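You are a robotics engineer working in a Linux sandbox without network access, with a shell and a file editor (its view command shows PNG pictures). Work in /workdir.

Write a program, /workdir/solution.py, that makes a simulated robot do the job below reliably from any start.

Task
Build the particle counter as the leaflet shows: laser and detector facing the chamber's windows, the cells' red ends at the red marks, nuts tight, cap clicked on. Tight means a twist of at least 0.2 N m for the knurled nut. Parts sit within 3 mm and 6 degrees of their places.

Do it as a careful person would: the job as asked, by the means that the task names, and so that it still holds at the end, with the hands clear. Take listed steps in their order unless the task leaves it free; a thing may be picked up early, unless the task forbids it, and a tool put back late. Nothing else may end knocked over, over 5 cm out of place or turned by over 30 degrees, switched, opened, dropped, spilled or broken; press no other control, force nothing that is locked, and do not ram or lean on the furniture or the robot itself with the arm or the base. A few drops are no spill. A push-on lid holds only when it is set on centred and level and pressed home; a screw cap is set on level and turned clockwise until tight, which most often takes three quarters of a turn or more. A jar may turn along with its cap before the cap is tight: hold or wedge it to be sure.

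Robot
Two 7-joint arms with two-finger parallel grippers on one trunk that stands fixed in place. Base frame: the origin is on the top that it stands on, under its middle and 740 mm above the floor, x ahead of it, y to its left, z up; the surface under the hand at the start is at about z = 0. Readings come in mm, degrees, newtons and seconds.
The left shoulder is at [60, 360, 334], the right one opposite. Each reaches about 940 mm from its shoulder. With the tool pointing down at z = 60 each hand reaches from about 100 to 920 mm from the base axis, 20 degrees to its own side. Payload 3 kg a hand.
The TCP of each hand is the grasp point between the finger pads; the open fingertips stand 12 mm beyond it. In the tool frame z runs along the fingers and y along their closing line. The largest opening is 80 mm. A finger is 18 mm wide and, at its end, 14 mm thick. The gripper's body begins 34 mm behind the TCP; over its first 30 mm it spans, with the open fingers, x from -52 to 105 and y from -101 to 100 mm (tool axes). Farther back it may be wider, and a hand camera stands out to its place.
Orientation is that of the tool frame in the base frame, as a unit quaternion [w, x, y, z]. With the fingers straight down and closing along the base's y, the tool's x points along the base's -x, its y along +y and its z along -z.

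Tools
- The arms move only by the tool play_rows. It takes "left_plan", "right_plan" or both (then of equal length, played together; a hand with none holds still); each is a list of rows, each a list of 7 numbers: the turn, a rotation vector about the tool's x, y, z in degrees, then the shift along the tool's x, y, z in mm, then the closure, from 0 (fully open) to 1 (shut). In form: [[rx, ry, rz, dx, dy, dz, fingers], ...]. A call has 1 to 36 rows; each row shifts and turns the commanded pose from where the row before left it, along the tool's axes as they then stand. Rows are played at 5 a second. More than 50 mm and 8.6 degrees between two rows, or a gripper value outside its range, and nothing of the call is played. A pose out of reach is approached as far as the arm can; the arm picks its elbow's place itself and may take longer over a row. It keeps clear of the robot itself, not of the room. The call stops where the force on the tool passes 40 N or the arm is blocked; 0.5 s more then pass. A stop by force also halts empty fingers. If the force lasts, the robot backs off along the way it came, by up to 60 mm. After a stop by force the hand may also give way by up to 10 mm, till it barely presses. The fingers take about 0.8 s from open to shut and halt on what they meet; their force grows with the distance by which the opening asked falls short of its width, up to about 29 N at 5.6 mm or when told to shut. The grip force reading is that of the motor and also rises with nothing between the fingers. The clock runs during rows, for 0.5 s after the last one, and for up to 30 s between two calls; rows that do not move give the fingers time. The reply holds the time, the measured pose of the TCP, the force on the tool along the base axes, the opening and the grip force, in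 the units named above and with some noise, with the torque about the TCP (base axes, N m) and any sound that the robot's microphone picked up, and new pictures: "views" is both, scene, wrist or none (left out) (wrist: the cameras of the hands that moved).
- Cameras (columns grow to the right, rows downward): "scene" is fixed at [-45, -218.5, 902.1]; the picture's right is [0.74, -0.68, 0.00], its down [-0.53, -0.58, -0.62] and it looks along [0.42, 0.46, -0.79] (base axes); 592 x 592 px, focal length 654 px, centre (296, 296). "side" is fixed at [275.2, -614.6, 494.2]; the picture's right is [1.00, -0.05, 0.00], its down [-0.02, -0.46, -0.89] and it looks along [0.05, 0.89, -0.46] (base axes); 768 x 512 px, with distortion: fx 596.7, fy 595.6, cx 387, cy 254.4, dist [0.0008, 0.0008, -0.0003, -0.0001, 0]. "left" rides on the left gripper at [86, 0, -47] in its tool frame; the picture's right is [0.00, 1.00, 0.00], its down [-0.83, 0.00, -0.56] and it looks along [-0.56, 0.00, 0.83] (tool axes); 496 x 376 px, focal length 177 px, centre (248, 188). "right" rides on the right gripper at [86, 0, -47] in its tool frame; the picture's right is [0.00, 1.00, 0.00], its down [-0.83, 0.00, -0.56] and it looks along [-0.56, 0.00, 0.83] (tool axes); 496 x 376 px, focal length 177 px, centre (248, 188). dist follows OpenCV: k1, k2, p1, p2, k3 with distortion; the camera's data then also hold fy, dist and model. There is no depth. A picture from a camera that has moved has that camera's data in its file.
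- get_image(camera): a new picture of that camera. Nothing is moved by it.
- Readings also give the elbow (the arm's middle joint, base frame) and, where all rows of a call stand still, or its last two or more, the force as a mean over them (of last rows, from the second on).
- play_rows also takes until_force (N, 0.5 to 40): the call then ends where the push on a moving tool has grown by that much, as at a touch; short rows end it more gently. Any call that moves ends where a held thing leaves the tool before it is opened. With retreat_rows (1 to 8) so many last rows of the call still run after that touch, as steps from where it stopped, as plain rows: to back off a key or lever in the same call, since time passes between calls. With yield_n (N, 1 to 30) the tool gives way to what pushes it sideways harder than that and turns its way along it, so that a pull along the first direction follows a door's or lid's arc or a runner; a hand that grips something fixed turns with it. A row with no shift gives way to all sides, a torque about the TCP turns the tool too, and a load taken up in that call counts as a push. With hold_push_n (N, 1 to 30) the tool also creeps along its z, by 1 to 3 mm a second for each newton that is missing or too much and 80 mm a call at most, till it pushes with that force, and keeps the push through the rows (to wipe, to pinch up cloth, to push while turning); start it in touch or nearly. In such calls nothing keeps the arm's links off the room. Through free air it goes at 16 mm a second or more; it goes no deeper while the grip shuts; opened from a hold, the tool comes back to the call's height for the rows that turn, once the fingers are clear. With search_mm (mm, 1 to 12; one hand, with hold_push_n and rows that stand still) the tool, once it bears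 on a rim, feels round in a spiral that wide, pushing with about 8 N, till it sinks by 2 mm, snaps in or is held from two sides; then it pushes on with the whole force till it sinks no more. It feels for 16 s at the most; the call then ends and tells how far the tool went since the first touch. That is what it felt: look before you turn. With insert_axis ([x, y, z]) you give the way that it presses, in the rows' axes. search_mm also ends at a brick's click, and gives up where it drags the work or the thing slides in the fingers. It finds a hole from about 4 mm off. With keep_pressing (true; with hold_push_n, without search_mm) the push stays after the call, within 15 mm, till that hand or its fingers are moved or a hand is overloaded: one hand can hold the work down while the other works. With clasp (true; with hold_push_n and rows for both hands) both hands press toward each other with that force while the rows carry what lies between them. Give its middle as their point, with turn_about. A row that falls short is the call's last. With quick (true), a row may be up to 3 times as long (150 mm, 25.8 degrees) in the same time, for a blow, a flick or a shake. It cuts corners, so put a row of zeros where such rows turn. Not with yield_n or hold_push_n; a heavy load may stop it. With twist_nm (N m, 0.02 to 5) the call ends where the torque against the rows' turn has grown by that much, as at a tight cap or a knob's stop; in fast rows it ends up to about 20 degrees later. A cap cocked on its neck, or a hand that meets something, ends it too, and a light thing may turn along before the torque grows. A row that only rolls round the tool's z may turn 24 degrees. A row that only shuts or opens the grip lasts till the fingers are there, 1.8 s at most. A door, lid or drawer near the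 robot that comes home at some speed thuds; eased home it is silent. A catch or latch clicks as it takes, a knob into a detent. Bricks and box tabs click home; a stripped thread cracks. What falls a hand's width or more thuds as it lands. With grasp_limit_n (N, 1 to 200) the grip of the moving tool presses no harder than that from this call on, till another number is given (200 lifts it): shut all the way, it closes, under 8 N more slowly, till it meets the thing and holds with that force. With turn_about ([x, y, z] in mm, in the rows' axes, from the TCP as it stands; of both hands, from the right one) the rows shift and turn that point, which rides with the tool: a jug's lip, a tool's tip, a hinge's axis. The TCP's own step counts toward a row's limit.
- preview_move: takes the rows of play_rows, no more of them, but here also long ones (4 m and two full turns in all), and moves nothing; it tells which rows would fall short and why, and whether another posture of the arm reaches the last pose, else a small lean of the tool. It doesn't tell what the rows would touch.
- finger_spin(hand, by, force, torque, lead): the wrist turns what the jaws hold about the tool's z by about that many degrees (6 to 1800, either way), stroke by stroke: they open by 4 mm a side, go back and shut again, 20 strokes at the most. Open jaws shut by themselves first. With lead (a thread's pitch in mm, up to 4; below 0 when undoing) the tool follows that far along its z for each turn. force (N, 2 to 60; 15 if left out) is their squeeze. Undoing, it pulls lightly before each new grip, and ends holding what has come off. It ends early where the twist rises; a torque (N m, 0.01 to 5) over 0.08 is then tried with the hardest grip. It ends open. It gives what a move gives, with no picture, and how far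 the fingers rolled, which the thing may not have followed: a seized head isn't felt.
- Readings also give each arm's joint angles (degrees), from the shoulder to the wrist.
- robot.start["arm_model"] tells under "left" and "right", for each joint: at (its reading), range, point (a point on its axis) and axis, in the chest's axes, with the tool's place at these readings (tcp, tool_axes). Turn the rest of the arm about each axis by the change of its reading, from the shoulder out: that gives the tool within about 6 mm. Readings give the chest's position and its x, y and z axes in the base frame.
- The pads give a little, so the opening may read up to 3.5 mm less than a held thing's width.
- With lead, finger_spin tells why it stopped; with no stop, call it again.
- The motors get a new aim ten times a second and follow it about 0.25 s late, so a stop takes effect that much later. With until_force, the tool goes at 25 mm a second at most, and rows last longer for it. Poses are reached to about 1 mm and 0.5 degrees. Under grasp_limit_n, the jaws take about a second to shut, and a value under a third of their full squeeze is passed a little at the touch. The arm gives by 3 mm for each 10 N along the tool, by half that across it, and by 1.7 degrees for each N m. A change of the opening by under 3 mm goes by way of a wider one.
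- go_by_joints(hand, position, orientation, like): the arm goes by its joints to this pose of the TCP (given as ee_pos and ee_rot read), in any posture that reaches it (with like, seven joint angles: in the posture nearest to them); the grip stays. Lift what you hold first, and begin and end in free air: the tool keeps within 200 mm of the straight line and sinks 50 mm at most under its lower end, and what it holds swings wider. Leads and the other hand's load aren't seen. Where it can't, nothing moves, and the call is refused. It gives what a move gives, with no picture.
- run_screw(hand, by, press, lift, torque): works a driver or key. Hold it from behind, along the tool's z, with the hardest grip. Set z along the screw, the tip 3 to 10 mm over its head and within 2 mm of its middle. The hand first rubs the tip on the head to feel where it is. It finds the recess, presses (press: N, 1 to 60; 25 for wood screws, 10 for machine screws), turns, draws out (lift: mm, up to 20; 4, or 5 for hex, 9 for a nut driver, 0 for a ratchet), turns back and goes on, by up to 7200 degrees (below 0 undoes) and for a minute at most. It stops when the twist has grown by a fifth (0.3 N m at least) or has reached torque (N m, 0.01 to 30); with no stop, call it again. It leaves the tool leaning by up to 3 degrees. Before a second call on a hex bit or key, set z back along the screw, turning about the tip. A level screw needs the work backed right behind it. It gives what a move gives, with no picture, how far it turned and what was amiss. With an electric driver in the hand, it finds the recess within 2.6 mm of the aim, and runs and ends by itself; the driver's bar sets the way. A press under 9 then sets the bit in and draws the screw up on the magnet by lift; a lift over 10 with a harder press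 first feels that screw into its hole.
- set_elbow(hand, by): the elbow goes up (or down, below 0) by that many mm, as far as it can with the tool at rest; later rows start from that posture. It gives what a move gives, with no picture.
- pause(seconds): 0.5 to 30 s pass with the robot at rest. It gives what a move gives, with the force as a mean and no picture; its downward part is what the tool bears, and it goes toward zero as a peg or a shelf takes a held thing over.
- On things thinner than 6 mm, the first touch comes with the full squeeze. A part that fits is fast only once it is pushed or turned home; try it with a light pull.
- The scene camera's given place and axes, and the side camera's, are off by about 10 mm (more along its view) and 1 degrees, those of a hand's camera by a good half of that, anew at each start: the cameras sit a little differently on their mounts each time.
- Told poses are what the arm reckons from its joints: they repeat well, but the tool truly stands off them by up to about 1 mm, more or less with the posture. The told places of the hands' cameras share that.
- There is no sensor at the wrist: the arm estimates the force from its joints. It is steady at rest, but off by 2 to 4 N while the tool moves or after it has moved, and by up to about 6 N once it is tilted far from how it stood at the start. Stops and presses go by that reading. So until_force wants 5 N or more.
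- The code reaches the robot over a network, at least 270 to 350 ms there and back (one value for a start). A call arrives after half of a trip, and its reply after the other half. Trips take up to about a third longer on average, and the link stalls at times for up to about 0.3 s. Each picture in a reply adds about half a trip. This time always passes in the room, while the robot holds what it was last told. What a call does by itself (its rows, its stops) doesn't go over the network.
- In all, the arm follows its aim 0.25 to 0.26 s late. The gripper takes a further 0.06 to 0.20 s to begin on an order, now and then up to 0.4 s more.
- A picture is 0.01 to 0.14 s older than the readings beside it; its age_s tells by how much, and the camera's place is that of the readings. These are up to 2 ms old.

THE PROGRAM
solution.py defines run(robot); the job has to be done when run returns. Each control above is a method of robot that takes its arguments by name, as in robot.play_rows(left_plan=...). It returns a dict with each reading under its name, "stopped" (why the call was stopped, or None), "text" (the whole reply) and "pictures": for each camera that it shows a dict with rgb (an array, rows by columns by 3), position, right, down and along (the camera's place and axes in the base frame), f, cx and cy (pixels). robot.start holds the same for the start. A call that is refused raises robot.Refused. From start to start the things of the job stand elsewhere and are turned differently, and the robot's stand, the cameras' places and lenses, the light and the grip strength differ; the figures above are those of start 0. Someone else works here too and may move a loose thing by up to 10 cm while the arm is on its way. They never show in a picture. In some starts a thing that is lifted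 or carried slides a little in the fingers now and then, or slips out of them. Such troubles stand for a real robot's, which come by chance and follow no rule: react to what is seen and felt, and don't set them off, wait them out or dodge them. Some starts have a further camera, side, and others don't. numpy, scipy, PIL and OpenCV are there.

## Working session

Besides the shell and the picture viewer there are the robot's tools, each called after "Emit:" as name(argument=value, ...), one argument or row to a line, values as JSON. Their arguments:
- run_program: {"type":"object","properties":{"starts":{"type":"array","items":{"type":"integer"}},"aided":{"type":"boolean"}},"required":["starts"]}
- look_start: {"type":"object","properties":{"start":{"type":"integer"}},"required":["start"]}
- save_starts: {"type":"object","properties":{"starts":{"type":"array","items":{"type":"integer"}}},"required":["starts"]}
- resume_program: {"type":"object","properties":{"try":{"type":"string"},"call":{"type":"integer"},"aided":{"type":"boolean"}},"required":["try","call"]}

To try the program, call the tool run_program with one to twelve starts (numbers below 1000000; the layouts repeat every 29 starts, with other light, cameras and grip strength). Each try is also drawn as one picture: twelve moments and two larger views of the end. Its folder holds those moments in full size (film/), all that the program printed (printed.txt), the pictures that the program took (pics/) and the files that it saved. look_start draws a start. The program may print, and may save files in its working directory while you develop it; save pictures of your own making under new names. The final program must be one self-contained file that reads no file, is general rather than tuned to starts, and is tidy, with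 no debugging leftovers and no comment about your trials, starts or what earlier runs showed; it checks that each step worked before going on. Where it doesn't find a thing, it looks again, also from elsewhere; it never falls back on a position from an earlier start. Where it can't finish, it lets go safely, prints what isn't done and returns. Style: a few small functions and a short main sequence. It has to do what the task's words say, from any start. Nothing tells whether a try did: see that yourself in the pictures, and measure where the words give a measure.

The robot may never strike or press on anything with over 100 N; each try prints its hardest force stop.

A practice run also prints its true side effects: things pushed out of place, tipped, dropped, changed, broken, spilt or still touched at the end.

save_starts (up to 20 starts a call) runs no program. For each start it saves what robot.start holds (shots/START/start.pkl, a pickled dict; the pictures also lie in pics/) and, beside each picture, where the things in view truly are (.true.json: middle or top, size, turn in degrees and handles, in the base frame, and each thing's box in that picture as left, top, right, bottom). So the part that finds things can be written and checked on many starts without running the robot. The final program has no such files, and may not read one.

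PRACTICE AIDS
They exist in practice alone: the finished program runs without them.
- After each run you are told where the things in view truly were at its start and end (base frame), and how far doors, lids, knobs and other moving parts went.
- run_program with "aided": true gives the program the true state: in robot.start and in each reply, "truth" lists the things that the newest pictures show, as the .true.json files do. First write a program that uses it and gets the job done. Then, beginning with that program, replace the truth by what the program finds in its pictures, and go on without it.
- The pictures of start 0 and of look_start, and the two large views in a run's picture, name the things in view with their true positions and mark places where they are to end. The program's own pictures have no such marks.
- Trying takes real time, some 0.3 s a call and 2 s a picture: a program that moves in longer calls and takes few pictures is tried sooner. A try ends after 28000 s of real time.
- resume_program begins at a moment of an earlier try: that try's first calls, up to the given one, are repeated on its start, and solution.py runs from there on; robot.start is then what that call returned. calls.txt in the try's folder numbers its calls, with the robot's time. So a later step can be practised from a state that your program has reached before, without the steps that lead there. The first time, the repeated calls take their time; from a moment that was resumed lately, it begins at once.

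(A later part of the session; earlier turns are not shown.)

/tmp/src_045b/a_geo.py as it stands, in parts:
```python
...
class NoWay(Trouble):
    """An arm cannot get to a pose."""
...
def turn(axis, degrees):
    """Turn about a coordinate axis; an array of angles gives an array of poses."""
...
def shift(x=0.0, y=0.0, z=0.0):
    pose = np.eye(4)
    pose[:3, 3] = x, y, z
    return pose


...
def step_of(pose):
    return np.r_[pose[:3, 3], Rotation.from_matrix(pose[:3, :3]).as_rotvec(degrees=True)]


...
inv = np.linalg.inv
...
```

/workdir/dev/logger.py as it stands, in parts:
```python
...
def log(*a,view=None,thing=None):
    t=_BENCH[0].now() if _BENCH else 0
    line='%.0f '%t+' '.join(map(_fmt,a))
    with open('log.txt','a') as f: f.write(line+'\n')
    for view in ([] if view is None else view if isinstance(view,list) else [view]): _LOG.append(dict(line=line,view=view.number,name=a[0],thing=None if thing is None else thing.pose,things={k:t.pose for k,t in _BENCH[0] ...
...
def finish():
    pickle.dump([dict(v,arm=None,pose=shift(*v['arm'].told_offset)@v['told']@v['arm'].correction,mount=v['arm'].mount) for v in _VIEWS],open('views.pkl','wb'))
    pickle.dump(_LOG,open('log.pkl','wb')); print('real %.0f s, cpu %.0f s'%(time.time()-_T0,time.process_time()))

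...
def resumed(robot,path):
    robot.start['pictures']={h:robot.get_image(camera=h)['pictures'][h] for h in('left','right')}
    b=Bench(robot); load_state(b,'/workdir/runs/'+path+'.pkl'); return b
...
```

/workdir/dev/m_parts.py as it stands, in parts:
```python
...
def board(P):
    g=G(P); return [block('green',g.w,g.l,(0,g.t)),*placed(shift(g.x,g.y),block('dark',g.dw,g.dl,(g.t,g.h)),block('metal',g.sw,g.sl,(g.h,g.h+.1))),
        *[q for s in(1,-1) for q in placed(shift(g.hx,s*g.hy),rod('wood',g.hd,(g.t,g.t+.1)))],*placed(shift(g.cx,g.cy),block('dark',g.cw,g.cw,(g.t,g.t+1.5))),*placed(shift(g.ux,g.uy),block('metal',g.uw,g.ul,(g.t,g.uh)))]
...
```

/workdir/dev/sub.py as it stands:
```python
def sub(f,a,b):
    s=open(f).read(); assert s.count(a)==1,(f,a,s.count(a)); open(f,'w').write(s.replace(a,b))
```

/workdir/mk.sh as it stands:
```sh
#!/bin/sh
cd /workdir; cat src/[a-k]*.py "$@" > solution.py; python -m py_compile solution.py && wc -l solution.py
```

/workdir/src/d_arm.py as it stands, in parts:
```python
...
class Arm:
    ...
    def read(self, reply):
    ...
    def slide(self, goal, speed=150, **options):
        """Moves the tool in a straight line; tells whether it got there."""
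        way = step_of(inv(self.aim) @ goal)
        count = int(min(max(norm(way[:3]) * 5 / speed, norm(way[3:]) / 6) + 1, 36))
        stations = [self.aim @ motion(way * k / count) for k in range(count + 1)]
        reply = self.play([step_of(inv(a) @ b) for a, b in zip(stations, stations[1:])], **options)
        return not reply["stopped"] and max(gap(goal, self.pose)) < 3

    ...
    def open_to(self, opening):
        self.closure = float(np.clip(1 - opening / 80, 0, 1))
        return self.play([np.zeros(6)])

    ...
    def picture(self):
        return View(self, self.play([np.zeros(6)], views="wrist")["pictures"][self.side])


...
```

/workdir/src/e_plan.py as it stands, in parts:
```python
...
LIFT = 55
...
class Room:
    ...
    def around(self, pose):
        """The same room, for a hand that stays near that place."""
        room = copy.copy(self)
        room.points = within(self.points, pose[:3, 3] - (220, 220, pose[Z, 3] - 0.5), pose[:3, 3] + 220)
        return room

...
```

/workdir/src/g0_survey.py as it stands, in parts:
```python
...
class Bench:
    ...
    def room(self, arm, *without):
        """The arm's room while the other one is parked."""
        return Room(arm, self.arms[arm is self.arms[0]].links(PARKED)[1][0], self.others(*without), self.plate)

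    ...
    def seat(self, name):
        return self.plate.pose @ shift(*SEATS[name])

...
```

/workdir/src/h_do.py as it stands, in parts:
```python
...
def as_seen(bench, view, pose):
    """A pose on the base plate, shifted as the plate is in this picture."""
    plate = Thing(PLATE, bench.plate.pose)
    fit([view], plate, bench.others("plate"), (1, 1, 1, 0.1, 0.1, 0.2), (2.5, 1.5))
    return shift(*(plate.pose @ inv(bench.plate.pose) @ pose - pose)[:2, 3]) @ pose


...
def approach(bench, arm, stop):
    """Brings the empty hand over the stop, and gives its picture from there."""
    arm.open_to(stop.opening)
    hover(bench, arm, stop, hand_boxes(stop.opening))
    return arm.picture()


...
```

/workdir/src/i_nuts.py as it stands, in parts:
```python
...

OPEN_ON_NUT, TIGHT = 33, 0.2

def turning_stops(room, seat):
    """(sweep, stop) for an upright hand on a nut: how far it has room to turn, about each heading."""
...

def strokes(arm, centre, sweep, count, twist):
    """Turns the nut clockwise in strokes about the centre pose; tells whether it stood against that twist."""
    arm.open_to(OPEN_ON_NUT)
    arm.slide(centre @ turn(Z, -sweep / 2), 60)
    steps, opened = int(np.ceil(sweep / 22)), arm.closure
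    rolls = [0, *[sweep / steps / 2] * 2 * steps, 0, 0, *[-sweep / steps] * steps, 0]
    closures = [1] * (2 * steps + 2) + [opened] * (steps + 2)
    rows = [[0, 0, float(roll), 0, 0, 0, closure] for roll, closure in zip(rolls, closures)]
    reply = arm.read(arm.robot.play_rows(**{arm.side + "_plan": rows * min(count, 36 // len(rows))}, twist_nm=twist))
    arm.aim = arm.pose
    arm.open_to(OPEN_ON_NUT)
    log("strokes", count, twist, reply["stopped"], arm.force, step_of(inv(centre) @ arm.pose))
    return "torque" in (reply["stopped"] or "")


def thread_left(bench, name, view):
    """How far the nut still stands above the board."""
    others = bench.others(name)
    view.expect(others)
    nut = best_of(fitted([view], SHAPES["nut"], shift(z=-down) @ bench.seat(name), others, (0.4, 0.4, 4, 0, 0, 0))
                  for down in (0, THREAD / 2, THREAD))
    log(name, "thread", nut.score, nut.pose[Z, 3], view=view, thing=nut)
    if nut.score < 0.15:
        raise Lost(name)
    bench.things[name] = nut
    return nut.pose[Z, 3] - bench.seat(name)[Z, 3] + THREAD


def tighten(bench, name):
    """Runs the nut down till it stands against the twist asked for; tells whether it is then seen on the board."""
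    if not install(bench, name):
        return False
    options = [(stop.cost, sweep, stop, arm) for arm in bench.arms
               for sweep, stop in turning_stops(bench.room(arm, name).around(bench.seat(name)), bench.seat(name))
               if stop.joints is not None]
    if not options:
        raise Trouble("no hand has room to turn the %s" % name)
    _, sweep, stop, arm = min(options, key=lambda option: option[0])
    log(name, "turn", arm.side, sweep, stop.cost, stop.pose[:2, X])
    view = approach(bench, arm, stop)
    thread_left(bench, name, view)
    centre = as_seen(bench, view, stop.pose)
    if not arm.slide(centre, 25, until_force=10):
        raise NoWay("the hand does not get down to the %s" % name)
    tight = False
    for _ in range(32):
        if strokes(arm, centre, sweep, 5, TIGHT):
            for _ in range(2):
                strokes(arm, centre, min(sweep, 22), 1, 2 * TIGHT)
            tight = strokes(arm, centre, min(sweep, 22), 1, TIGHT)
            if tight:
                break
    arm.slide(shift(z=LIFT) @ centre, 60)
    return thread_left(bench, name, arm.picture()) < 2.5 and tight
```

Emit:
resume_program(
  try="048_start130",
  call=384,
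  aided=true,
)

```text
start 130: the program ran to its end; ended at 1535 s after 333 calls; force stops 0; side effects: none; picture: runs/049_start130/film.png
truly, at the start (base frame, mm): focusing lens middle [307.0, 255.0, 31.0], turned -76.0 degrees; aperture plate middle [320.0, 203.0, 31.0], turned -76.0 degrees; shaping lens middle [334.0, 150.0, 31.0], turned -76.0 degrees; beam stop middle [300.0, 281.0, 31.0], turned -76.0 degrees; collecting lens middle [327.0, 176.0, 31.0], turned -76.0 degrees; detector plate middle [313.0, 229.0, 31.0], turned -76.0 degrees; laser module middle [198.0, 187.0, 18.0], turned 54.0 degrees; scattering chamber middle [55.0, 176.0, 23.0], turned -82.0 degrees; sheath sleeve middle [574.0, 212.0, 12.0], turned -40.0 degrees; sample jet middle [204.0, 313.0, 20.0], turned -77.0 degrees; exhaust capsule middle [145.0, -3.0, 28.0], turned -142.0 degrees; air pump middle [204.0, -45.0, 22.0], turned -152.0 degrees; battery cell middle [56.0, -127.0, 9.0], turned -81.0 degrees; battery cell middle [319.0, -268.0, 9.0], turned -83.0 degrees; spacer sleeve middle [413.0, 160.0, 7.0], turned 48.0 degrees; spacer sleeve middle [353.0, -258.0, 7.0], turned -1.0 degrees
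truly, at the end (base frame, mm): focusing lens middle [420.0, 28.0, 29.0], turned -90.0 degrees; aperture plate middle [420.0, 7.0, 29.0], turned -90.0 degrees; shaping lens middle [420.0, -16.0, 29.0], turned -90.0 degrees; beam stop middle [420.0, -106.0, 29.0], turned -90.0 degrees; collecting lens middle [420.0, -132.0, 29.0], turned -91.0 degrees; detector plate middle [420.0, -162.0, 29.0], turned -89.0 degrees; laser module middle [420.0, 64.0, 26.0], turned -90.0 degrees; scattering chamber middle [420.0, -61.0, 31.0], turned -90.0 degrees; sheath sleeve middle [420.0, -61.0, 54.0], turned -116.0 degrees; sample jet middle [420.0, -61.0, 71.0], turned 177.0 degrees; exhaust capsule middle [327.0, -52.0, 36.0], turned -156.0 degrees; air pump middle [327.0, -10.0, 30.0], turned -90.0 degrees; battery cell middle [345.0, 56.0, 17.0], turned -90.0 degrees; battery cell middle [309.0, 56.0, 17.0], turned -90.0 degrees; spacer sleeve middle [327.0, -178.0, 15.0], turned 48.0 degrees; spacer sleeve middle [327.0, -102.0, 15.0], turned 31.0 degrees
 h 7.0 [] o 0.20 0.02 0.02 -0.01 lag -0.3 | S -0.03 0.10 0.09 0.11 lag -0.1 | S 0.07 -0.02 0.05 0.07 lag -0.3 | S 0.14 0.07 0.06 0.11 lag -0.3
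............ h 4.4 [] o 0.22 0.16 0.16 0.17 lag -0.3 | S 0.11 0.05 0.02 0.08 lag -0.3 | S 0.19 0.18 0.16 0.08 lag -0.3 | S 0.15 0.11 0.11 0.10 lag 0.1
........... h 1.6 [] o 0.06 0.16 0.15 0.16 lag 0.1 | S -0.05 0.03 0.00 0.03 lag -0.0 | S 0.08 0.19 0.19 0.14 lag -0.1 | S 0.04 0.33 0.37 0.18 lag 0.1
.H h 1.3 [] o 0.19 0.24 0.22 0.22 lag 0.1 | S 0.17 0.38 0.31 0.19 lag 0.3 | S 0.24 0.28 0.28 -0.05 lag 0.1 | S 0.12 0.14 0.08 -0.01 lag -0.0
HH h 1.1 [] o 0.18 -0.01 0.03 0.08 lag -0.3 | S 0.25 -0.06 0.04 0.04 lag -0.1 | S 0.21 0.26 0.25 0.34 lag -0.3 | S 0.21 0.13 0.04 0.09 lag -0.3
HHHH h 1.2 [] o 0.05 -0.04 -0.05 -0.04 lag -0.0 | S 0.13 0.21 0.10 0.04 lag 0.1 | S 0.29 0.11 0.08 -0.08 lag 0.1 | S 0.29 0.21 0.18 0.13 lag 0.0
: 0.0
left_joint angles: [38.8, 21.7, 20.0, 130.6, -15.2, 29.5, -29.2]
left_elbow: [188.9, 220.0, 599.1]
right_ee_pos: [352.9, -360.3, 705.8]
right_ee_rot: [-0.002, 0.001, 1.0, -0.002]
right_wrist_force: [2.9, -1.6, -1.0]
right_mean force: [2.95, -1.54, -0.97]
right_torque: [0.23, 0.4, -0.18]
right_grip_width: 39.0
right_grip_force: 0.1
right_joint angles: [0.6, -29.8, -0.3, 89.7, -0.3, 120.2, 0.3]
right_elbow: [-26.1, -360.9, 649.2]
left joints allow a turn about the tool's z of: [210.0, -200.0]
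chest position: [-0.0, 0.0, 334.0]
chest axes: [[1.0, 0.0, 0.0], [0.0, 1.0, 0.0], [0.0, 0.0, 1.0]]
real 1492 s, cpu 4 s
```

```bash
cd /workdir && grep -n "pause" runs/048_start125/calls.txt | tail -3; cat > dev/main_tq.py <<'E'

def one_stroke(arm, centre, sweep, rows, wait, twist):
    arm.open_to(OPEN_ON_NUT); arm.slide(centre @ turn(Z, -sweep / 2), 60)
    R=[[0,0,0,0,0,0,1]]*(1+wait)+[[0,0,sweep/rows,0,0,0,1]]*rows+[[0,0,0,0,0,0,1]]*2
    r=arm.read(arm.robot.play_rows(**{arm.side+'_plan':R},twist_nm=twist)); arm.aim=arm.pose
    return 'torque' in (r['stopped'] or ''), r
def stair(arm,centre,sweep,rows,wait):
    t=0.25; o=[]; T=[]
    for k in range(7):
        hit,r=one_stroke(arm,centre,sweep,rows,wait,t); o.append('%.2f%s'%(t,'+' if hit else '-')); T.append(r[arm.side+'_torque'][2]); t=max(t+(0.05 if hit else -0.05),.05)
    print(sweep,rows,wait,' '.join(o),'rest %.2f'%np.mean(T),'grip',r[arm.side+'_grip_force'],arm.opening)
def run(robot):
    b=resumed(robot,'048_start125/nut2t'); name='nut 2'
    try:
        options = [(stop.cost, sweep, stop, arm) for arm in b.arms for sweep, stop in turning_stops(b.room(arm, name).around(b.seat(name)), b.seat(name)) if stop.joints is not None]
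        _, sweep, stop, arm = min(options, key=lambda option: option[0])
        view = approach(b, arm, stop); centre = as_seen(b, view, stop.pose)
        arm.slide(centre, 25, until_force=10)
        for st in [(28,4,0),(28,4,4),(28,2,4),(28,10,4),(60,6,0),(60,3,4)]: stair(arm,centre,*st)
        arm.open_to(OPEN_ON_NUT)
        for dz in (-3,):
            print('dz',dz); stair(arm,shift(z=dz)@centre,28,4,4); arm.open_to(OPEN_ON_NUT)
        arm.slide(centre@turn(Z,-10),25)
        for tq in (.2,.3):
            r=arm.read(robot.finger_spin(hand=arm.side,by=20,force=60,torque=tq,lead=1)); arm.aim=arm.pose
            print(tq,[l[:230] for l in r['text'].split('\n') if not l.startswith(('t:','left','right','chest'))],step_of(inv(centre)@arm.pose).round(1))
        arm.open_to(OPEN_ON_NUT); arm.slide(shift(z=LIFT) @ centre, 60)
        print([t['name'] for t in arm.picture() and arm.reply.get('truth') or []])
    except Exception: traceback.print_exc(-3)
    finally: finish()
E
./mk.sh dev/logger.py dev/main_tq.py
```

```text
596:596 1395.6 s pause
610:610 1420.8 s pause
753:753 1731.2 s pause
2044 solution.py
```

Emit:
resume_program(
  try="048_start125",
  call=753,
  aided=true,
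)

```text
start 125: the program ran to its end; ended at 2079 s after 161 calls; force stops 0; side effects: none; picture: runs/050_start125/film.png
truly, at the start (base frame, mm): focusing lens middle [338.0, 403.0, 31.0], turned -91.0 degrees; aperture plate middle [336.0, 349.0, 31.0], turned -91.0 degrees; shaping lens middle [335.0, 295.0, 31.0], turned -91.0 degrees; beam stop middle [338.0, 430.0, 31.0], turned -91.0 degrees; collecting lens middle [336.0, 322.0, 31.0], turned -91.0 degrees; detector plate middle [337.0, 376.0, 31.0], turned -91.0 degrees; laser module middle [121.0, 163.0, 18.0], turned 77.0 degrees; scattering chamber middle [228.0, 331.0, 23.0], turned -116.0 degrees; sheath sleeve middle [474.0, 95.0, 12.0], turned -27.0 degrees; sample jet middle [255.0, 269.0, 20.0], turned -166.0 degrees; exhaust capsule middle [199.0, -57.0, 28.0], turned -146.0 degrees; air pump middle [551.0, -196.0, 22.0], turned 37.0 degrees; battery cell middle [146.0, -242.0, 9.0], turned 109.0 degrees; battery cell middle [252.0, -129.0, 9.0], turned -131.0 degrees; spacer sleeve middle [150.0, 50.0, 7.0], turned -29.0 degrees; spacer sleeve middle [109.0, 55.0, 7.0], turned -40.0 degrees
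truly, at the end (base frame, mm): focusing lens middle [420.0, 128.0, 29.0], turned -90.0 degrees; aperture plate middle [420.0, 106.0, 29.0], turned -89.0 degrees; shaping lens middle [420.0, 84.0, 29.0], turned -90.0 degrees; beam stop middle [420.0, -6.0, 29.0], turned -90.0 degrees; collecting lens middle [420.0, -32.0, 29.0], turned -89.0 degrees; detector plate middle [420.0, -62.0, 29.0], turned -89.0 degrees; laser module middle [420.0, 164.0, 26.0], turned -90.0 degrees; scattering chamber middle [420.0, 39.0, 31.0], turned -90.0 degrees; sheath sleeve middle [420.0, 39.0, 54.0], turned -27.0 degrees; sample jet middle [421.0, 39.0, 71.0], turned 135.0 degrees; exhaust capsule middle [327.0, 48.0, 36.0], turned -131.0 degrees; air pump middle [327.0, 90.0, 30.0], turned -90.0 degrees; battery cell middle [345.0, 156.0, 17.0], turned -90.0 degrees; battery cell middle [309.0, 157.0, 17.0], turned -90.0 degrees; spacer sleeve middle [327.0, -2.0, 15.0], turned -45.0 degrees; spacer sleeve middle [327.0, -78.0, 15.0], turned -83.0 degrees
28 4 0 0.25- 0.20+ 0.25- 0.20+ 0.25- 0.20- 0.15+ rest -0.02 grip 20.9 25.7
28 4 4 0.25- 0.20+ 0.25- 0.20- 0.15+ 0.20+ 0.25- rest 0.01 grip 20.8 26.3
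28 2 4 0.25- 0.20- 0.15+ 0.20- 0.15+ 0.20- 0.15+ rest -0.05 grip 20.9 26.2
28 10 4 0.25+ 0.30- 0.25+ 0.30- 0.25+ 0.30+ 0.35- rest 0.02 grip 20.9 26.2
60 6 0 0.25+ 0.30- 0.25- 0.20+ 0.25- 0.20+ 0.25- rest -0.01 grip 20.9 25.7
60 3 4 0.25- 0.20+ 0.25- 0.20+ 0.25- 0.20+ 0.25- rest -0.04 grip 21.0 25.7
dz -3
28 4 4 0.25+ 0.30- 0.25- 0.20+ 0.25- 0.20+ 0.25- rest 0.07 grip 21.2 25.7
0.2 ['fingers rolled: 20.0', 'strokes: 1'] [-0.1  0.1  0.4  0.   0.  10.4]
0.3 ['fingers rolled: 20.0', 'strokes: 1'] [-0.1  0.1  0.4 -0.1  0.1 30.1]
['focusing lens', 'aperture plate', 'shaping lens', 'beam stop', 'collecting lens', 'detector plate', 'laser module', 'scattering chamber', 'sheath sleeve', 'sample jet', 'exhaust capsule', 'air pump', 'battery cell', 'battery cell', 'spacer sleeve', 'spacer sleeve']
real 1856 s, cpu 4 s
```

```bash
cd /workdir && python - <<'E'
exec(open('dev/sub.py').read())
f='dev/main_tq.py'
sub(f,"def one_stroke(arm, centre, sweep, rows, wait, twist):","def one_stroke(arm, centre, sweep, rows, wait, twist, c=1):")
sub(f,"R=[[0,0,0,0,0,0,1]]*(1+wait)+[[0,0,sweep/rows,0,0,0,1]]*rows+[[0,0,0,0,0,0,1]]*2","c=c or arm.closure; R=[[0,0,0,0,0,0,c]]*(1+wait)+[[0,0,sweep/rows,0,0,0,c]]*rows+[[0,0,0,0,0,0,c]]*2")
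sub(f,"def stair(arm,centre,sweep,rows,wait):\n    t=0.25;","def stair(arm,centre,sweep,rows,wait,c=1):\n    t=0.26 if c else 0.08;")
sub(f,"sweep,rows,wait,t);","sweep,rows,wait,t,c);")
sub(f,"t=max(t+(0.05 if hit else -0.05),.05)","t=max(t+(0.03 if hit else -0.03),.02)")
s=open(f).read(); a=s.index("        for st in [(28,4,0)"); b=s.index("        arm.open_to(OPEN_ON_NUT); arm.slide(shift(z=LIFT)")
s=s[:a]+'''        for st in [(28,4,1,0),(28,10,1,0),(28,20,1,0),(28,20,1),(10,10,1)]: stair(arm,centre,*st)
        arm.open_to(OPEN_ON_NUT)
        for st in [(28,10,1),(28,20,1)]: stair(arm,shift(z=-3)@centre,*st)
'''+s[b:]
s=s.replace("        print([t['name'] for t in arm.picture() and arm.reply.get('truth') or []])\n","")
open(f,'w').write(s)
E
./mk.sh dev/logger.py dev/main_tq.py
```

```text
2038 solution.py
```

Emit:
resume_program(
  try="048_start125",
  call=753,
  aided=true,
)

```text
start 125: the program ran to its end; ended at 2098 s after 156 calls; force stops 0; side effects: none; picture: runs/051_start125/film.png
truly, at the start (base frame, mm): focusing lens middle [338.0, 403.0, 31.0], turned -91.0 degrees; aperture plate middle [336.0, 349.0, 31.0], turned -91.0 degrees; shaping lens middle [335.0, 295.0, 31.0], turned -91.0 degrees; beam stop middle [338.0, 430.0, 31.0], turned -91.0 degrees; collecting lens middle [336.0, 322.0, 31.0], turned -91.0 degrees; detector plate middle [337.0, 376.0, 31.0], turned -91.0 degrees; laser module middle [121.0, 163.0, 18.0], turned 77.0 degrees; scattering chamber middle [228.0, 331.0, 23.0], turned -116.0 degrees; sheath sleeve middle [474.0, 95.0, 12.0], turned -27.0 degrees; sample jet middle [255.0, 269.0, 20.0], turned -166.0 degrees; exhaust capsule middle [199.0, -57.0, 28.0], turned -146.0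 degrees; air pump middle [551.0, -196.0, 22.0], turned 37.0 degrees; battery cell middle [146.0, -242.0, 9.0], turned 109.0 degrees; battery cell middle [252.0, -129.0, 9.0], turned -131.0 degrees; spacer sleeve middle [150.0, 50.0, 7.0], turned -29.0 degrees; spacer sleeve middle [109.0, 55.0, 7.0], turned -40.0 degrees
truly, at the end (base frame, mm): focusing lens middle [420.0, 128.0, 29.0], turned -90.0 degrees; aperture plate middle [420.0, 106.0, 29.0], turned -89.0 degrees; shaping lens middle [420.0, 84.0, 29.0], turned -90.0 degrees; beam stop middle [420.0, -6.0, 29.0], turned -90.0 degrees; collecting lens middle [420.0, -32.0, 29.0], turned -89.0 degrees; detector plate middle [420.0, -62.0, 29.0], turned -89.0 degrees; laser module middle [420.0, 164.0, 26.0], turned -90.0 degrees; scattering chamber middle [420.0, 39.0, 31.0], turned -90.0 degrees; sheath sleeve middle [420.0, 39.0, 54.0], turned -27.0 degrees; sample jet middle [421.0, 39.0, 71.0], turned 135.0 degrees; exhaust capsule middle [327.0, 48.0, 36.0], turned -131.0 degrees; battery cell middle [309.0, 157.0, 17.0], turned -90.0 degrees; display board middle [326.0, -40.0, 28.0], turned -90.0 degrees; knurled nut middle [327.0, -78.0, 31.0], turned -81.0 degrees; knurled nut middle [327.0, -2.0, 31.0], turned 59.0 degrees; jet cap middle [421.0, 39.0, 89.0], turned -56.0 degrees
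28 4 1 0.08- 0.05- 0.02- 0.02- 0.02- 0.02- 0.02- rest -0.07 grip 0.1 33.1
28 10 1 0.08- 0.05- 0.02- 0.02- 0.02+ 0.05- 0.02- rest -0.07 grip 0.0 33.1
28 20 1 0.08- 0.05- 0.02+ 0.05- 0.02- 0.02+ 0.05- rest -0.07 grip 0.0 33.1
28 20 1 0.26+ 0.29- 0.26+ 0.29+ 0.32- 0.29- 0.26- rest -0.01 grip 21.1 26.2
10 10 1 0.26- 0.23- 0.20- 0.17- 0.14- 0.11+ 0.14- rest 0.05 grip 20.4 25.7
28 10 1 0.26+ 0.29+ 0.32- 0.29+ 0.32- 0.29- 0.26+ rest 0.05 grip 21.3 25.7
28 20 1 0.26+ 0.29- 0.26+ 0.29- 0.26+ 0.29+ 0.32+ rest 0.04 grip 21.0 25.7
real 494 s, cpu 4 s
```

```bash
cd /workdir && python - <<'E'
exec(open('dev/sub.py').read())
f='src/i_nuts.py'
sub(f,"OPEN_ON_NUT, TIGHT = 33, 0.2","OPEN_ON_NUT, PITCH, TIGHT = 33, 1.0, 0.2")
s=open(f).read(); a=s.index("def strokes("); b=s.index("def thread_left(")
s=s[:a]+'''def stroke(sweep, pace):
    """Rows that shut the fingers, roll clockwise by about pace degrees a row, open and roll back."""
    forth, back = int(np.ceil(sweep / pace)), int(np.ceil(sweep / 22))
    rolls = [0, *[sweep / forth] * forth, 0, 0, *[-sweep / back] * back, 0]
    closures = [1] * (forth + 2) + [1 - OPEN_ON_NUT / 80] * (back + 2)
    return [[0, 0, float(roll), 0, 0, 0, closure] for roll, closure in zip(rolls, closures)]


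def resists(arm, start, rows, twist):
    """Plays strokes from the start pose; tells whether the nut stood against that twist."""
    arm.slide(start, 60)
    reply = arm.read(arm.robot.play_rows(**{arm.side + "_plan": rows}, twist_nm=twist))
    arm.aim = arm.pose
    arm.open_to(OPEN_ON_NUT)
    log("strokes", len(rows), twist, reply["stopped"], arm.force, step_of(inv(start) @ arm.pose))
    return "torque" in (reply["stopped"] or "")


def screw_down(arm, start, sweep, height):
    """Turns the nut as far as that height needs, unless it stands firm before; tells whether it then feels tight.

    The twist is only estimated, so no single stop counts; it reads truest in slow strokes."""
    quick, slow = stroke(sweep, 11), stroke(min(sweep, 34), 2.8)
    count, stops_in_a_row = 36 // len(quick), 0
    for _ in range(int(np.ceil(height / PITCH * 360 / (count * sweep)))):
        stops_in_a_row = stops_in_a_row + 1 if resists(arm, start, quick * count, 1.8 * TIGHT) else 0
        if stops_in_a_row == 3:
            break
    for _ in range(2):
        resists(arm, start, slow, 2 * TIGHT)
    return sum(resists(arm, start, slow, TIGHT) for _ in range(3)) >= 2


'''+s[b:]
a=s.index("    view = approach(bench, arm, stop)")
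s=s[:a]+'''    view = approach(bench, arm, stop)
    before, centre = thread_left(bench, name, view), as_seen(bench, view, stop.pose)
    if not arm.slide(centre, 25, until_force=10):
        raise NoWay("the hand does not get down to the %s" % name)
    feels_tight = screw_down(arm, centre @ turn(Z, -sweep / 2), sweep, max(before, 1) + 0.5)
    arm.slide(centre, 60)
    arm.slide(shift(z=LIFT) @ centre, 60)
    after = thread_left(bench, name, arm.picture())
    return feels_tight and before - 0.7 < after < 2.5
'''
s=s.replace('''"""Runs the nut down till it stands against the twist asked for; tells whether it is then seen on the board."""''','''"""Screws the nut down; tells whether it feels tight, is seen on the board and has not sunk any further."""''')
open(f,'w').write(s)
sub(f,"if nut.score < 0.15:","if nut.score < 0.2:")
f='dev/N'
sub(f,"""o+=('S' if t else '.') if w[2]=='5' else""","""o+=('S' if t else '.') if w[3]=='0.36' else""")
E
./mk.sh dev/logger.py; tail -32 src/i_nuts.py | head -20
```

```text
2024 solution.py
    """How far the nut still stands above the board."""
    others = bench.others(name)
    view.expect(others)
    nut = best_of(fitted([view], SHAPES["nut"], shift(z=-down) @ bench.seat(name), others, (0.4, 0.4, 4, 0, 0, 0))
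                  for down in (0, THREAD / 2, THREAD))
    log(name, "thread", nut.score, nut.pose[Z, 3], view=view, thing=nut)
    if nut.score < 0.2:
        raise Lost(name)
    bench.things[name] = nut
    return nut.pose[Z, 3] - bench.seat(name)[Z, 3] + THREAD


def tighten(bench, name):
    """Screws the nut down; tells whether it feels tight, is seen on the board and has not sunk any further."""
    if not install(bench, name):
        return False
    options = [(stop.cost, sweep, stop, arm) for arm in bench.arms
               for sweep, stop in turning_stops(bench.room(arm, name).around(bench.seat(name)), bench.seat(name))
               if stop.joints is not None]
    if not options:
```

Emit:
run_program(
  starts=[130,125,131,132,134,135],
)

```text
start 130: the program ran to its end; ended at 1438 s after 605 calls; force stops 0; side effects: none; picture: runs/052_start130/film.png
truly, at the start (base frame, mm): focusing lens middle [307.0, 255.0, 31.0], turned -76.0 degrees; aperture plate middle [320.0, 203.0, 31.0], turned -76.0 degrees; shaping lens middle [334.0, 150.0, 31.0], turned -76.0 degrees; beam stop middle [300.0, 281.0, 31.0], turned -76.0 degrees; collecting lens middle [327.0, 176.0, 31.0], turned -76.0 degrees; detector plate middle [313.0, 229.0, 31.0], turned -76.0 degrees; laser module middle [198.0, 187.0, 18.0], turned 54.0 degrees; scattering chamber middle [55.0, 176.0, 23.0], turned -82.0 degrees; sheath sleeve middle [574.0, 212.0, 12.0], turned -40.0 degrees; sample jet middle [204.0, 313.0, 20.0], turned -77.0 degrees; exhaust capsule middle [145.0, -3.0, 28.0], turned -142.0 degrees; air pump middle [204.0, -45.0, 22.0], turned -152.0 degrees; battery cell middle [56.0, -127.0, 9.0], turned -81.0 degrees; battery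 cell middle [319.0, -268.0, 9.0], turned -83.0 degrees; spacer sleeve middle [413.0, 160.0, 7.0], turned 48.0 degrees; spacer sleeve middle [353.0, -258.0, 7.0], turned -1.0 degrees
truly, at the end (base frame, mm): focusing lens middle [420.0, 28.0, 29.0], turned -91.0 degrees; aperture plate middle [420.0, 6.0, 29.0], turned -90.0 degrees; shaping lens middle [420.0, -16.0, 29.0], turned -90.0 degrees; beam stop middle [420.0, -106.0, 29.0], turned -90.0 degrees; collecting lens middle [420.0, -132.0, 29.0], turned -90.0 degrees; detector plate middle [420.0, -162.0, 29.0], turned -89.0 degrees; laser module middle [420.0, 64.0, 26.0], turned -91.0 degrees; scattering chamber middle [420.0, -61.0, 31.0], turned 90.0 degrees; sheath sleeve middle [420.0, -61.0, 54.0], turned -116.0 degrees; sample jet middle [420.0, -62.0, 71.0], turned 178.0 degrees; exhaust capsule middle [327.0, -51.0, 36.0], turned -127.0 degrees; air pump middle [327.0, -10.0, 30.0], turned -90.0 degrees; battery cell middle [345.0, 56.0, 17.0], turned -90.0 degrees; battery cell middle [309.0, 57.0, 17.0], turned -90.0 degrees; spacer sleeve middle [327.0, -178.0, 15.0], turned 47.0 degrees; spacer sleeve middle [327.0, -102.0, 15.0], turned 60.0 degrees
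real 1844 s, cpu 199 s

start 125: the program ran to its end; ended at 1943 s after 719 calls; force stops 0; side effects: none; picture: runs/052_start125/film.png
truly, at the start (base frame, mm): focusing lens middle [338.0, 403.0, 31.0], turned -91.0 degrees; aperture plate middle [336.0, 349.0, 31.0], turned -91.0 degrees; shaping lens middle [335.0, 295.0, 31.0], turned -91.0 degrees; beam stop middle [338.0, 430.0, 31.0], turned -91.0 degrees; collecting lens middle [336.0, 322.0, 31.0], turned -91.0 degrees; detector plate middle [337.0, 376.0, 31.0], turned -91.0 degrees; laser module middle [121.0, 163.0, 18.0], turned 77.0 degrees; scattering chamber middle [228.0, 331.0, 23.0], turned -116.0 degrees; sheath sleeve middle [474.0, 95.0, 12.0], turned -27.0 degrees; sample jet middle [255.0, 269.0, 20.0], turned -166.0 degrees; exhaust capsule middle [199.0, -57.0, 28.0], turned -146.0 degrees; air pump middle [551.0, -196.0, 22.0], turned 37.0 degrees; battery cell middle [146.0, -242.0, 9.0], turned 109.0 degrees; battery cell middle [252.0, -129.0, 9.0], turned -131.0 degrees; spacer sleeve middle [150.0, 50.0, 7.0], turned -29.0 degrees; spacer sleeve middle [109.0, 55.0, 7.0], turned -40.0 degrees
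truly, at the end (base frame, mm): focusing lens middle [420.0, 128.0, 29.0], turned -89.0 degrees; aperture plate middle [420.0, 106.0, 29.0], turned -89.0 degrees; shaping lens middle [420.0, 84.0, 29.0], turned -90.0 degrees; beam stop middle [420.0, -6.0, 29.0], turned -90.0 degrees; collecting lens middle [420.0, -32.0, 29.0], turned -89.0 degrees; detector plate middle [420.0, -62.0, 29.0], turned -90.0 degrees; laser module middle [420.0, 164.0, 26.0], turned -90.0 degrees; scattering chamber middle [420.0, 39.0, 31.0], turned -90.0 degrees; sheath sleeve middle [420.0, 39.0, 54.0], turned -11.0 degrees; sample jet middle [420.0, 40.0, 71.0], turned 134.0 degrees; exhaust capsule middle [327.0, 48.0, 36.0], turned -86.0 degrees; air pump middle [327.0, 90.0, 30.0], turned -90.0 degrees; battery cell middle [346.0, 156.0, 17.0], turned -90.0 degrees; battery cell middle [309.0, 156.0, 17.0], turned -90.0 degrees; spacer sleeve middle [327.0, -2.0, 15.0], turned -44.0 degrees; spacer sleeve middle [327.0, -78.0, 15.0], turned -83.0 degrees
real 2373 s, cpu 277 s

start 131: the program ran to its end; ended at 1467 s after 605 calls; force stops 0; side effects: none; picture: runs/052_start131/film.png
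truly, at the start (base frame, mm): focusing lens middle [345.0, 397.0, 31.0], turned -89.0 degrees; aperture plate middle [346.0, 343.0, 31.0], turned -89.0 degrees; shaping lens middle [347.0, 289.0, 31.0], turned -89.0 degrees; beam stop middle [345.0, 424.0, 31.0], turned -89.0 degrees; collecting lens middle [346.0, 316.0, 31.0], turned -89.0 degrees; detector plate middle [346.0, 370.0, 31.0], turned -89.0 degrees; laser module middle [160.0, -87.0, 18.0], turned -93.0 degrees; scattering chamber middle [137.0, 164.0, 23.0], turned 113.0 degrees; sheath sleeve middle [238.0, 244.0, 12.0], turned -108.0 degrees; sample jet middle [390.0, 27.0, 28.0], turned 20.0 degrees; exhaust capsule middle [463.0, 355.0, 28.0], turned 33.0 degrees; air pump middle [412.0, -222.0, 22.0], turned 2.0 degrees; battery cell middle [339.0, -319.0, 9.0], turned -116.0 degrees; battery cell middle [283.0, -215.0, 16.0], turned 90.0 degrees; spacer sleeve middle [344.0, -151.0, 7.0], turned 108.0 degrees; spacer sleeve middle [447.0, 242.0, 7.0], turned -68.0 degrees
truly, at the end (base frame, mm): focusing lens middle [420.0, 128.0, 29.0], turned -90.0 degrees; aperture plate middle [420.0, 106.0, 29.0], turned -90.0 degrees; shaping lens middle [420.0, 84.0, 29.0], turned -91.0 degrees; beam stop middle [420.0, -6.0, 29.0], turned -89.0 degrees; collecting lens middle [420.0, -32.0, 29.0], turned -90.0 degrees; detector plate middle [420.0, -62.0, 29.0], turned -91.0 degrees; laser module middle [420.0, 164.0, 26.0], turned -90.0 degrees; scattering chamber middle [420.0, 39.0, 31.0], turned 90.0 degrees; sheath sleeve middle [420.0, 39.0, 54.0], turned -123.0 degrees; sample jet middle [420.0, 39.0, 71.0], turned 65.0 degrees; exhaust capsule middle [327.0, 47.0, 36.0], turned -12.0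 degrees; air pump middle [327.0, 90.0, 30.0], turned -90.0 degrees; battery cell middle [346.0, 157.0, 17.0], turned -90.0 degrees; battery cell middle [309.0, 156.0, 17.0], turned -90.0 degrees; spacer sleeve middle [327.0, -2.0, 15.0], turned 169.0 degrees; spacer sleeve middle [327.0, -78.0, 15.0], turned -113.0 degrees
real 1824 s, cpu 191 s

start 132: the program ran to its end; ended at 1813 s after 692 calls; force stops 0; side effects: none; picture: runs/052_start132/film.png
truly, at the start (base frame, mm): focusing lens middle [338.0, 266.0, 31.0], turned -108.0 degrees; aperture plate middle [321.0, 215.0, 31.0], turned -108.0 degrees; shaping lens middle [304.0, 164.0, 31.0], turned -108.0 degrees; beam stop middle [346.0, 292.0, 31.0], turned -108.0 degrees; collecting lens middle [313.0, 189.0, 31.0], turned -108.0 degrees; detector plate middle [330.0, 240.0, 31.0], turned -108.0 degrees; laser module middle [190.0, 264.0, 18.0], turned -96.0 degrees; scattering chamber middle [471.0, 172.0, 23.0], turned 2.0 degrees; sheath sleeve middle [124.0, 200.0, 12.0], turned -8.0 degrees; sample jet middle [402.0, -77.0, 28.0], turned -128.0 degrees; exhaust capsule middle [454.0, 84.0, 36.0], turned -36.0 degrees; air pump middle [506.0, -332.0, 22.0], turned 89.0 degrees; battery cell middle [220.0, -180.0, 9.0], turned -93.0 degrees; battery cell middle [278.0, -213.0, 9.0], turned 147.0 degrees; spacer sleeve middle [473.0, -128.0, 7.0], turned 141.0 degrees; spacer sleeve middle [70.0, 57.0, 7.0], turned 73.0 degrees
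truly, at the end (base frame, mm): focusing lens middle [420.0, 28.0, 29.0], turned -90.0 degrees; aperture plate middle [420.0, 7.0, 29.0], turned -90.0 degrees; shaping lens middle [420.0, -16.0, 29.0], turned 90.0 degrees; beam stop middle [420.0, -106.0, 29.0], turned -90.0 degrees; collecting lens middle [420.0, -132.0, 29.0], turned -89.0 degrees; detector plate middle [420.0, -162.0, 29.0], turned -91.0 degrees; laser module middle [420.0, 64.0, 26.0], turned -90.0 degrees; scattering chamber middle [420.0, -61.0, 31.0], turned -90.0 degrees; sheath sleeve middle [420.0, -61.0, 54.0], turned -97.0 degrees; sample jet middle [420.0, -61.0, 71.0], turned -128.0 degrees; exhaust capsule middle [327.0, -52.0, 36.0], turned -53.0 degrees; air pump middle [327.0, -10.0, 30.0], turned -90.0 degrees; battery cell middle [345.0, 57.0, 17.0], turned -90.0 degrees; battery cell middle [309.0, 57.0, 17.0], turned -90.0 degrees; spacer sleeve middle [327.0, -178.0, 15.0], turned 128.0 degrees; spacer sleeve middle [327.0, -102.0, 15.0], turned -160.0 degrees
real 2193 s, cpu 219 s

start 134: the program ran to its end; ended at 1699 s after 703 calls; force stops 0; side effects: none; picture: runs/052_start134/film.png
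truly, at the start (base frame, mm): focusing lens middle [269.0, 375.0, 31.0], turned -116.0 degrees; aperture plate middle [245.0, 327.0, 31.0], turned -116.0 degrees; shaping lens middle [222.0, 278.0, 31.0], turned -116.0 degrees; beam stop middle [280.0, 400.0, 31.0], turned -116.0 degrees; collecting lens middle [233.0, 302.0, 31.0], turned -116.0 degrees; detector plate middle [257.0, 351.0, 31.0], turned -116.0 degrees; laser module middle [314.0, 473.0, 18.0], turned 76.0 degrees; scattering chamber middle [196.0, 473.0, 23.0], turned 157.0 degrees; sheath sleeve middle [500.0, 349.0, 12.0], turned -36.0 degrees; sample jet middle [412.0, 413.0, 20.0], turned 42.0 degrees; exhaust capsule middle [148.0, 83.0, 28.0], turned 41.0 degrees; air pump middle [310.0, -312.0, 22.0], turned -89.0 degrees; battery cell middle [158.0, -205.0, 9.0], turned -70.0 degrees; battery cell middle [294.0, -137.0, 9.0], turned -159.0 degrees; spacer sleeve middle [442.0, 323.0, 7.0], turned -42.0 degrees; spacer sleeve middle [214.0, 45.0, 7.0], turned -58.0 degrees
truly, at the end (base frame, mm): focusing lens middle [420.0, 128.0, 29.0], turned -91.0 degrees; aperture plate middle [420.0, 106.0, 29.0], turned 90.0 degrees; shaping lens middle [420.0, 84.0, 29.0], turned -90.0 degrees; beam stop middle [420.0, -6.0, 29.0], turned -90.0 degrees; collecting lens middle [420.0, -32.0, 29.0], turned 90.0 degrees; detector plate middle [420.0, -62.0, 29.0], turned -90.0 degrees; laser module middle [420.0, 164.0, 26.0], turned -90.0 degrees; scattering chamber middle [420.0, 39.0, 31.0], turned -90.0 degrees; sheath sleeve middle [421.0, 40.0, 54.0], turned -66.0 degrees; sample jet middle [421.0, 40.0, 71.0], turned -32.0 degrees; exhaust capsule middle [326.0, 48.0, 36.0], turned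 11.0 degrees; air pump middle [327.0, 90.0, 30.0], turned -90.0 degrees; battery cell middle [345.0, 156.0, 17.0], turned -90.0 degrees; battery cell middle [309.0, 156.0, 17.0], turned -90.0 degrees; spacer sleeve middle [327.0, -78.0, 15.0], turned -146.0 degrees; spacer sleeve middle [327.0, -2.0, 15.0], turned -133.0 degrees
real 2094 s, cpu 233 s

start 135: the program ran to its end; ended at 1772 s after 676 calls; force stops 0; side effects: none; picture: runs/052_start135/film.png
truly, at the start (base frame, mm): focusing lens middle [326.0, 358.0, 31.0], turned -115.0 degrees; aperture plate middle [304.0, 309.0, 31.0], turned -115.0 degrees; shaping lens middle [281.0, 259.0, 31.0], turned -115.0 degrees; beam stop middle [337.0, 382.0, 31.0], turned -115.0 degrees; collecting lens middle [292.0, 284.0, 31.0], turned -115.0 degrees; detector plate middle [315.0, 333.0, 31.0], turned -115.0 degrees; laser module middle [284.0, 494.0, 18.0], turned 63.0 degrees; scattering chamber middle [135.0, 134.0, 23.0], turned 81.0 degrees; sheath sleeve middle [235.0, 58.0, 12.0], turned 57.0 degrees; sample jet middle [493.0, 117.0, 20.0], turned 9.0 degrees; exhaust capsule middle [453.0, -57.0, 36.0], turned -17.0 degrees; air pump middle [236.0, -163.0, 22.0], turned -94.0 degrees; battery cell middle [180.0, -231.0, 9.0], turned -179.0 degrees; battery cell middle [302.0, -274.0, 16.0], turned 76.0 degrees; spacer sleeve middle [329.0, -178.0, 7.0], turned 122.0 degrees; spacer sleeve middle [403.0, -165.0, 7.0], turned 40.0 degrees
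truly, at the end (base frame, mm): focusing lens middle [420.0, 128.0, 29.0], turned -89.0 degrees; aperture plate middle [420.0, 106.0, 29.0], turned -90.0 degrees; shaping lens middle [420.0, 84.0, 29.0], turned -90.0 degrees; beam stop middle [420.0, -6.0, 29.0], turned -90.0 degrees; collecting lens middle [420.0, -32.0, 29.0], turned -89.0 degrees; detector plate middle [420.0, -62.0, 29.0], turned -89.0 degrees; laser module middle [420.0, 164.0, 26.0], turned -90.0 degrees; scattering chamber middle [420.0, 39.0, 31.0], turned 90.0 degrees; sheath sleeve middle [420.0, 38.0, 54.0], turned 28.0 degrees; sample jet middle [420.0, 38.0, 71.0], turned 24.0 degrees; exhaust capsule middle [327.0, 48.0, 36.0], turned 12.0 degrees; air pump middle [327.0, 90.0, 30.0], turned -90.0 degrees; battery cell middle [346.0, 156.0, 17.0], turned -90.0 degrees; battery cell middle [309.0, 156.0, 17.0], turned -90.0 degrees; spacer sleeve middle [327.0, -78.0, 15.0], turned 151.0 degrees; spacer sleeve middle [327.0, -2.0, 15.0], turned 83.0 degrees
real 2163 s, cpu 221 s
```

```bash
cd /workdir; dev/N runs/052_* 2>&1 | cut -c1-220 | head -60; echo ----; dev/E runs/052_* 2>&1 | cut -c1-200 | head -80
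```

```text
052125  | n1 s28 (30.8).26.hhTTT(24.9) | n1 s28 (25.1).7.hhtTT(24.8) | n2 s66 (29.9).19.hhTTT(24.1) | n2 s66 (24.2).5.hhTTT(24.1)
052130  | n1 s28 (30.6).19.SSSHHTTT(24.8) | n1 s28 (24.8)SSSHHTTT(25.0) | n2 s66 (30.0).16.SSSHHTTT(24.6) | n2 s66 (24.3)SSSHHTTT(24.3)
052131  | n1 s28 (30.5).19.SSSHHTTT(24.8) | n1 s28 (24.9)SSSHHTTT(24.9) | n2 s66 (29.2).16.SHHTTT(23.5) | n2 s66 (23.7)SSSHHTTT(23.8)
052132  | n1 s28 (30.6).21.S...hhTTT(24.8) | n1 s28 (24.7).6.hhTTT(24.7) | n2 s66 (30.2).17.S..hHTTT(24.0) | n2 s66 (24.1).S...HhTTT(24.2)
052134  | n1 s28 (30.8).19.SSSHHTTT(24.8) | n1 s28 (24.8)SSSHHTTT(24.9) | n2 s66 (29.7).16.SSSHHTTT(23.8) | n2 s66 (23.9)SSSHHTTT(24.1)
052135  | n1 s28 (31.0).20.SSShhtTT(24.8) | n1 s28 (24.8).SS..SHhTTt(24.8) | n2 s66 (30.3).16.SS..hhTTT(24.2) | n2 s66 (24.3)S.4.hHTTT(24.3)
----
== runs/052_start125 refused 0
176 chamber TROUBLE Lost chamber|426 purple lens pressed sank [-0.0 0.3 -0.2|447 yellow lens not in the hand -34.00|447 yellow lens TROUBLE Lost yellow lens|520 yellow lens pressed sank [-0.1 0.5 -0.8
== runs/052_start130 refused 0

== runs/052_start131 refused 0

== runs/052_start132 refused 0
253 laser TROUBLE Lost laser|356 red lens not in the hand -34.00|356 red lens TROUBLE Lost red lens|486 green lens pressed sank [0.3 1.4 -0.7|789 spacer 2 pressed sank [0.5 0.2 -0.8|
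== runs/052_start134 refused 4
125 chamber no plan|167 chamber TROUBLE Lost chamber|309 laser pressed None [-0.8 -0.2 0.1|353 red lens no plan|452 green lens TROUBLE Lost green lens|488 green lens TROUBLE Lost green lens|891 pump T
== runs/052_start135 refused 0
237 laser TROUBLE Lost laser|425 red lens pressed sank [-0.4 0.7 0.3|556 yellow lens pressed sank [-0.0 -1.5 -0.6|
```

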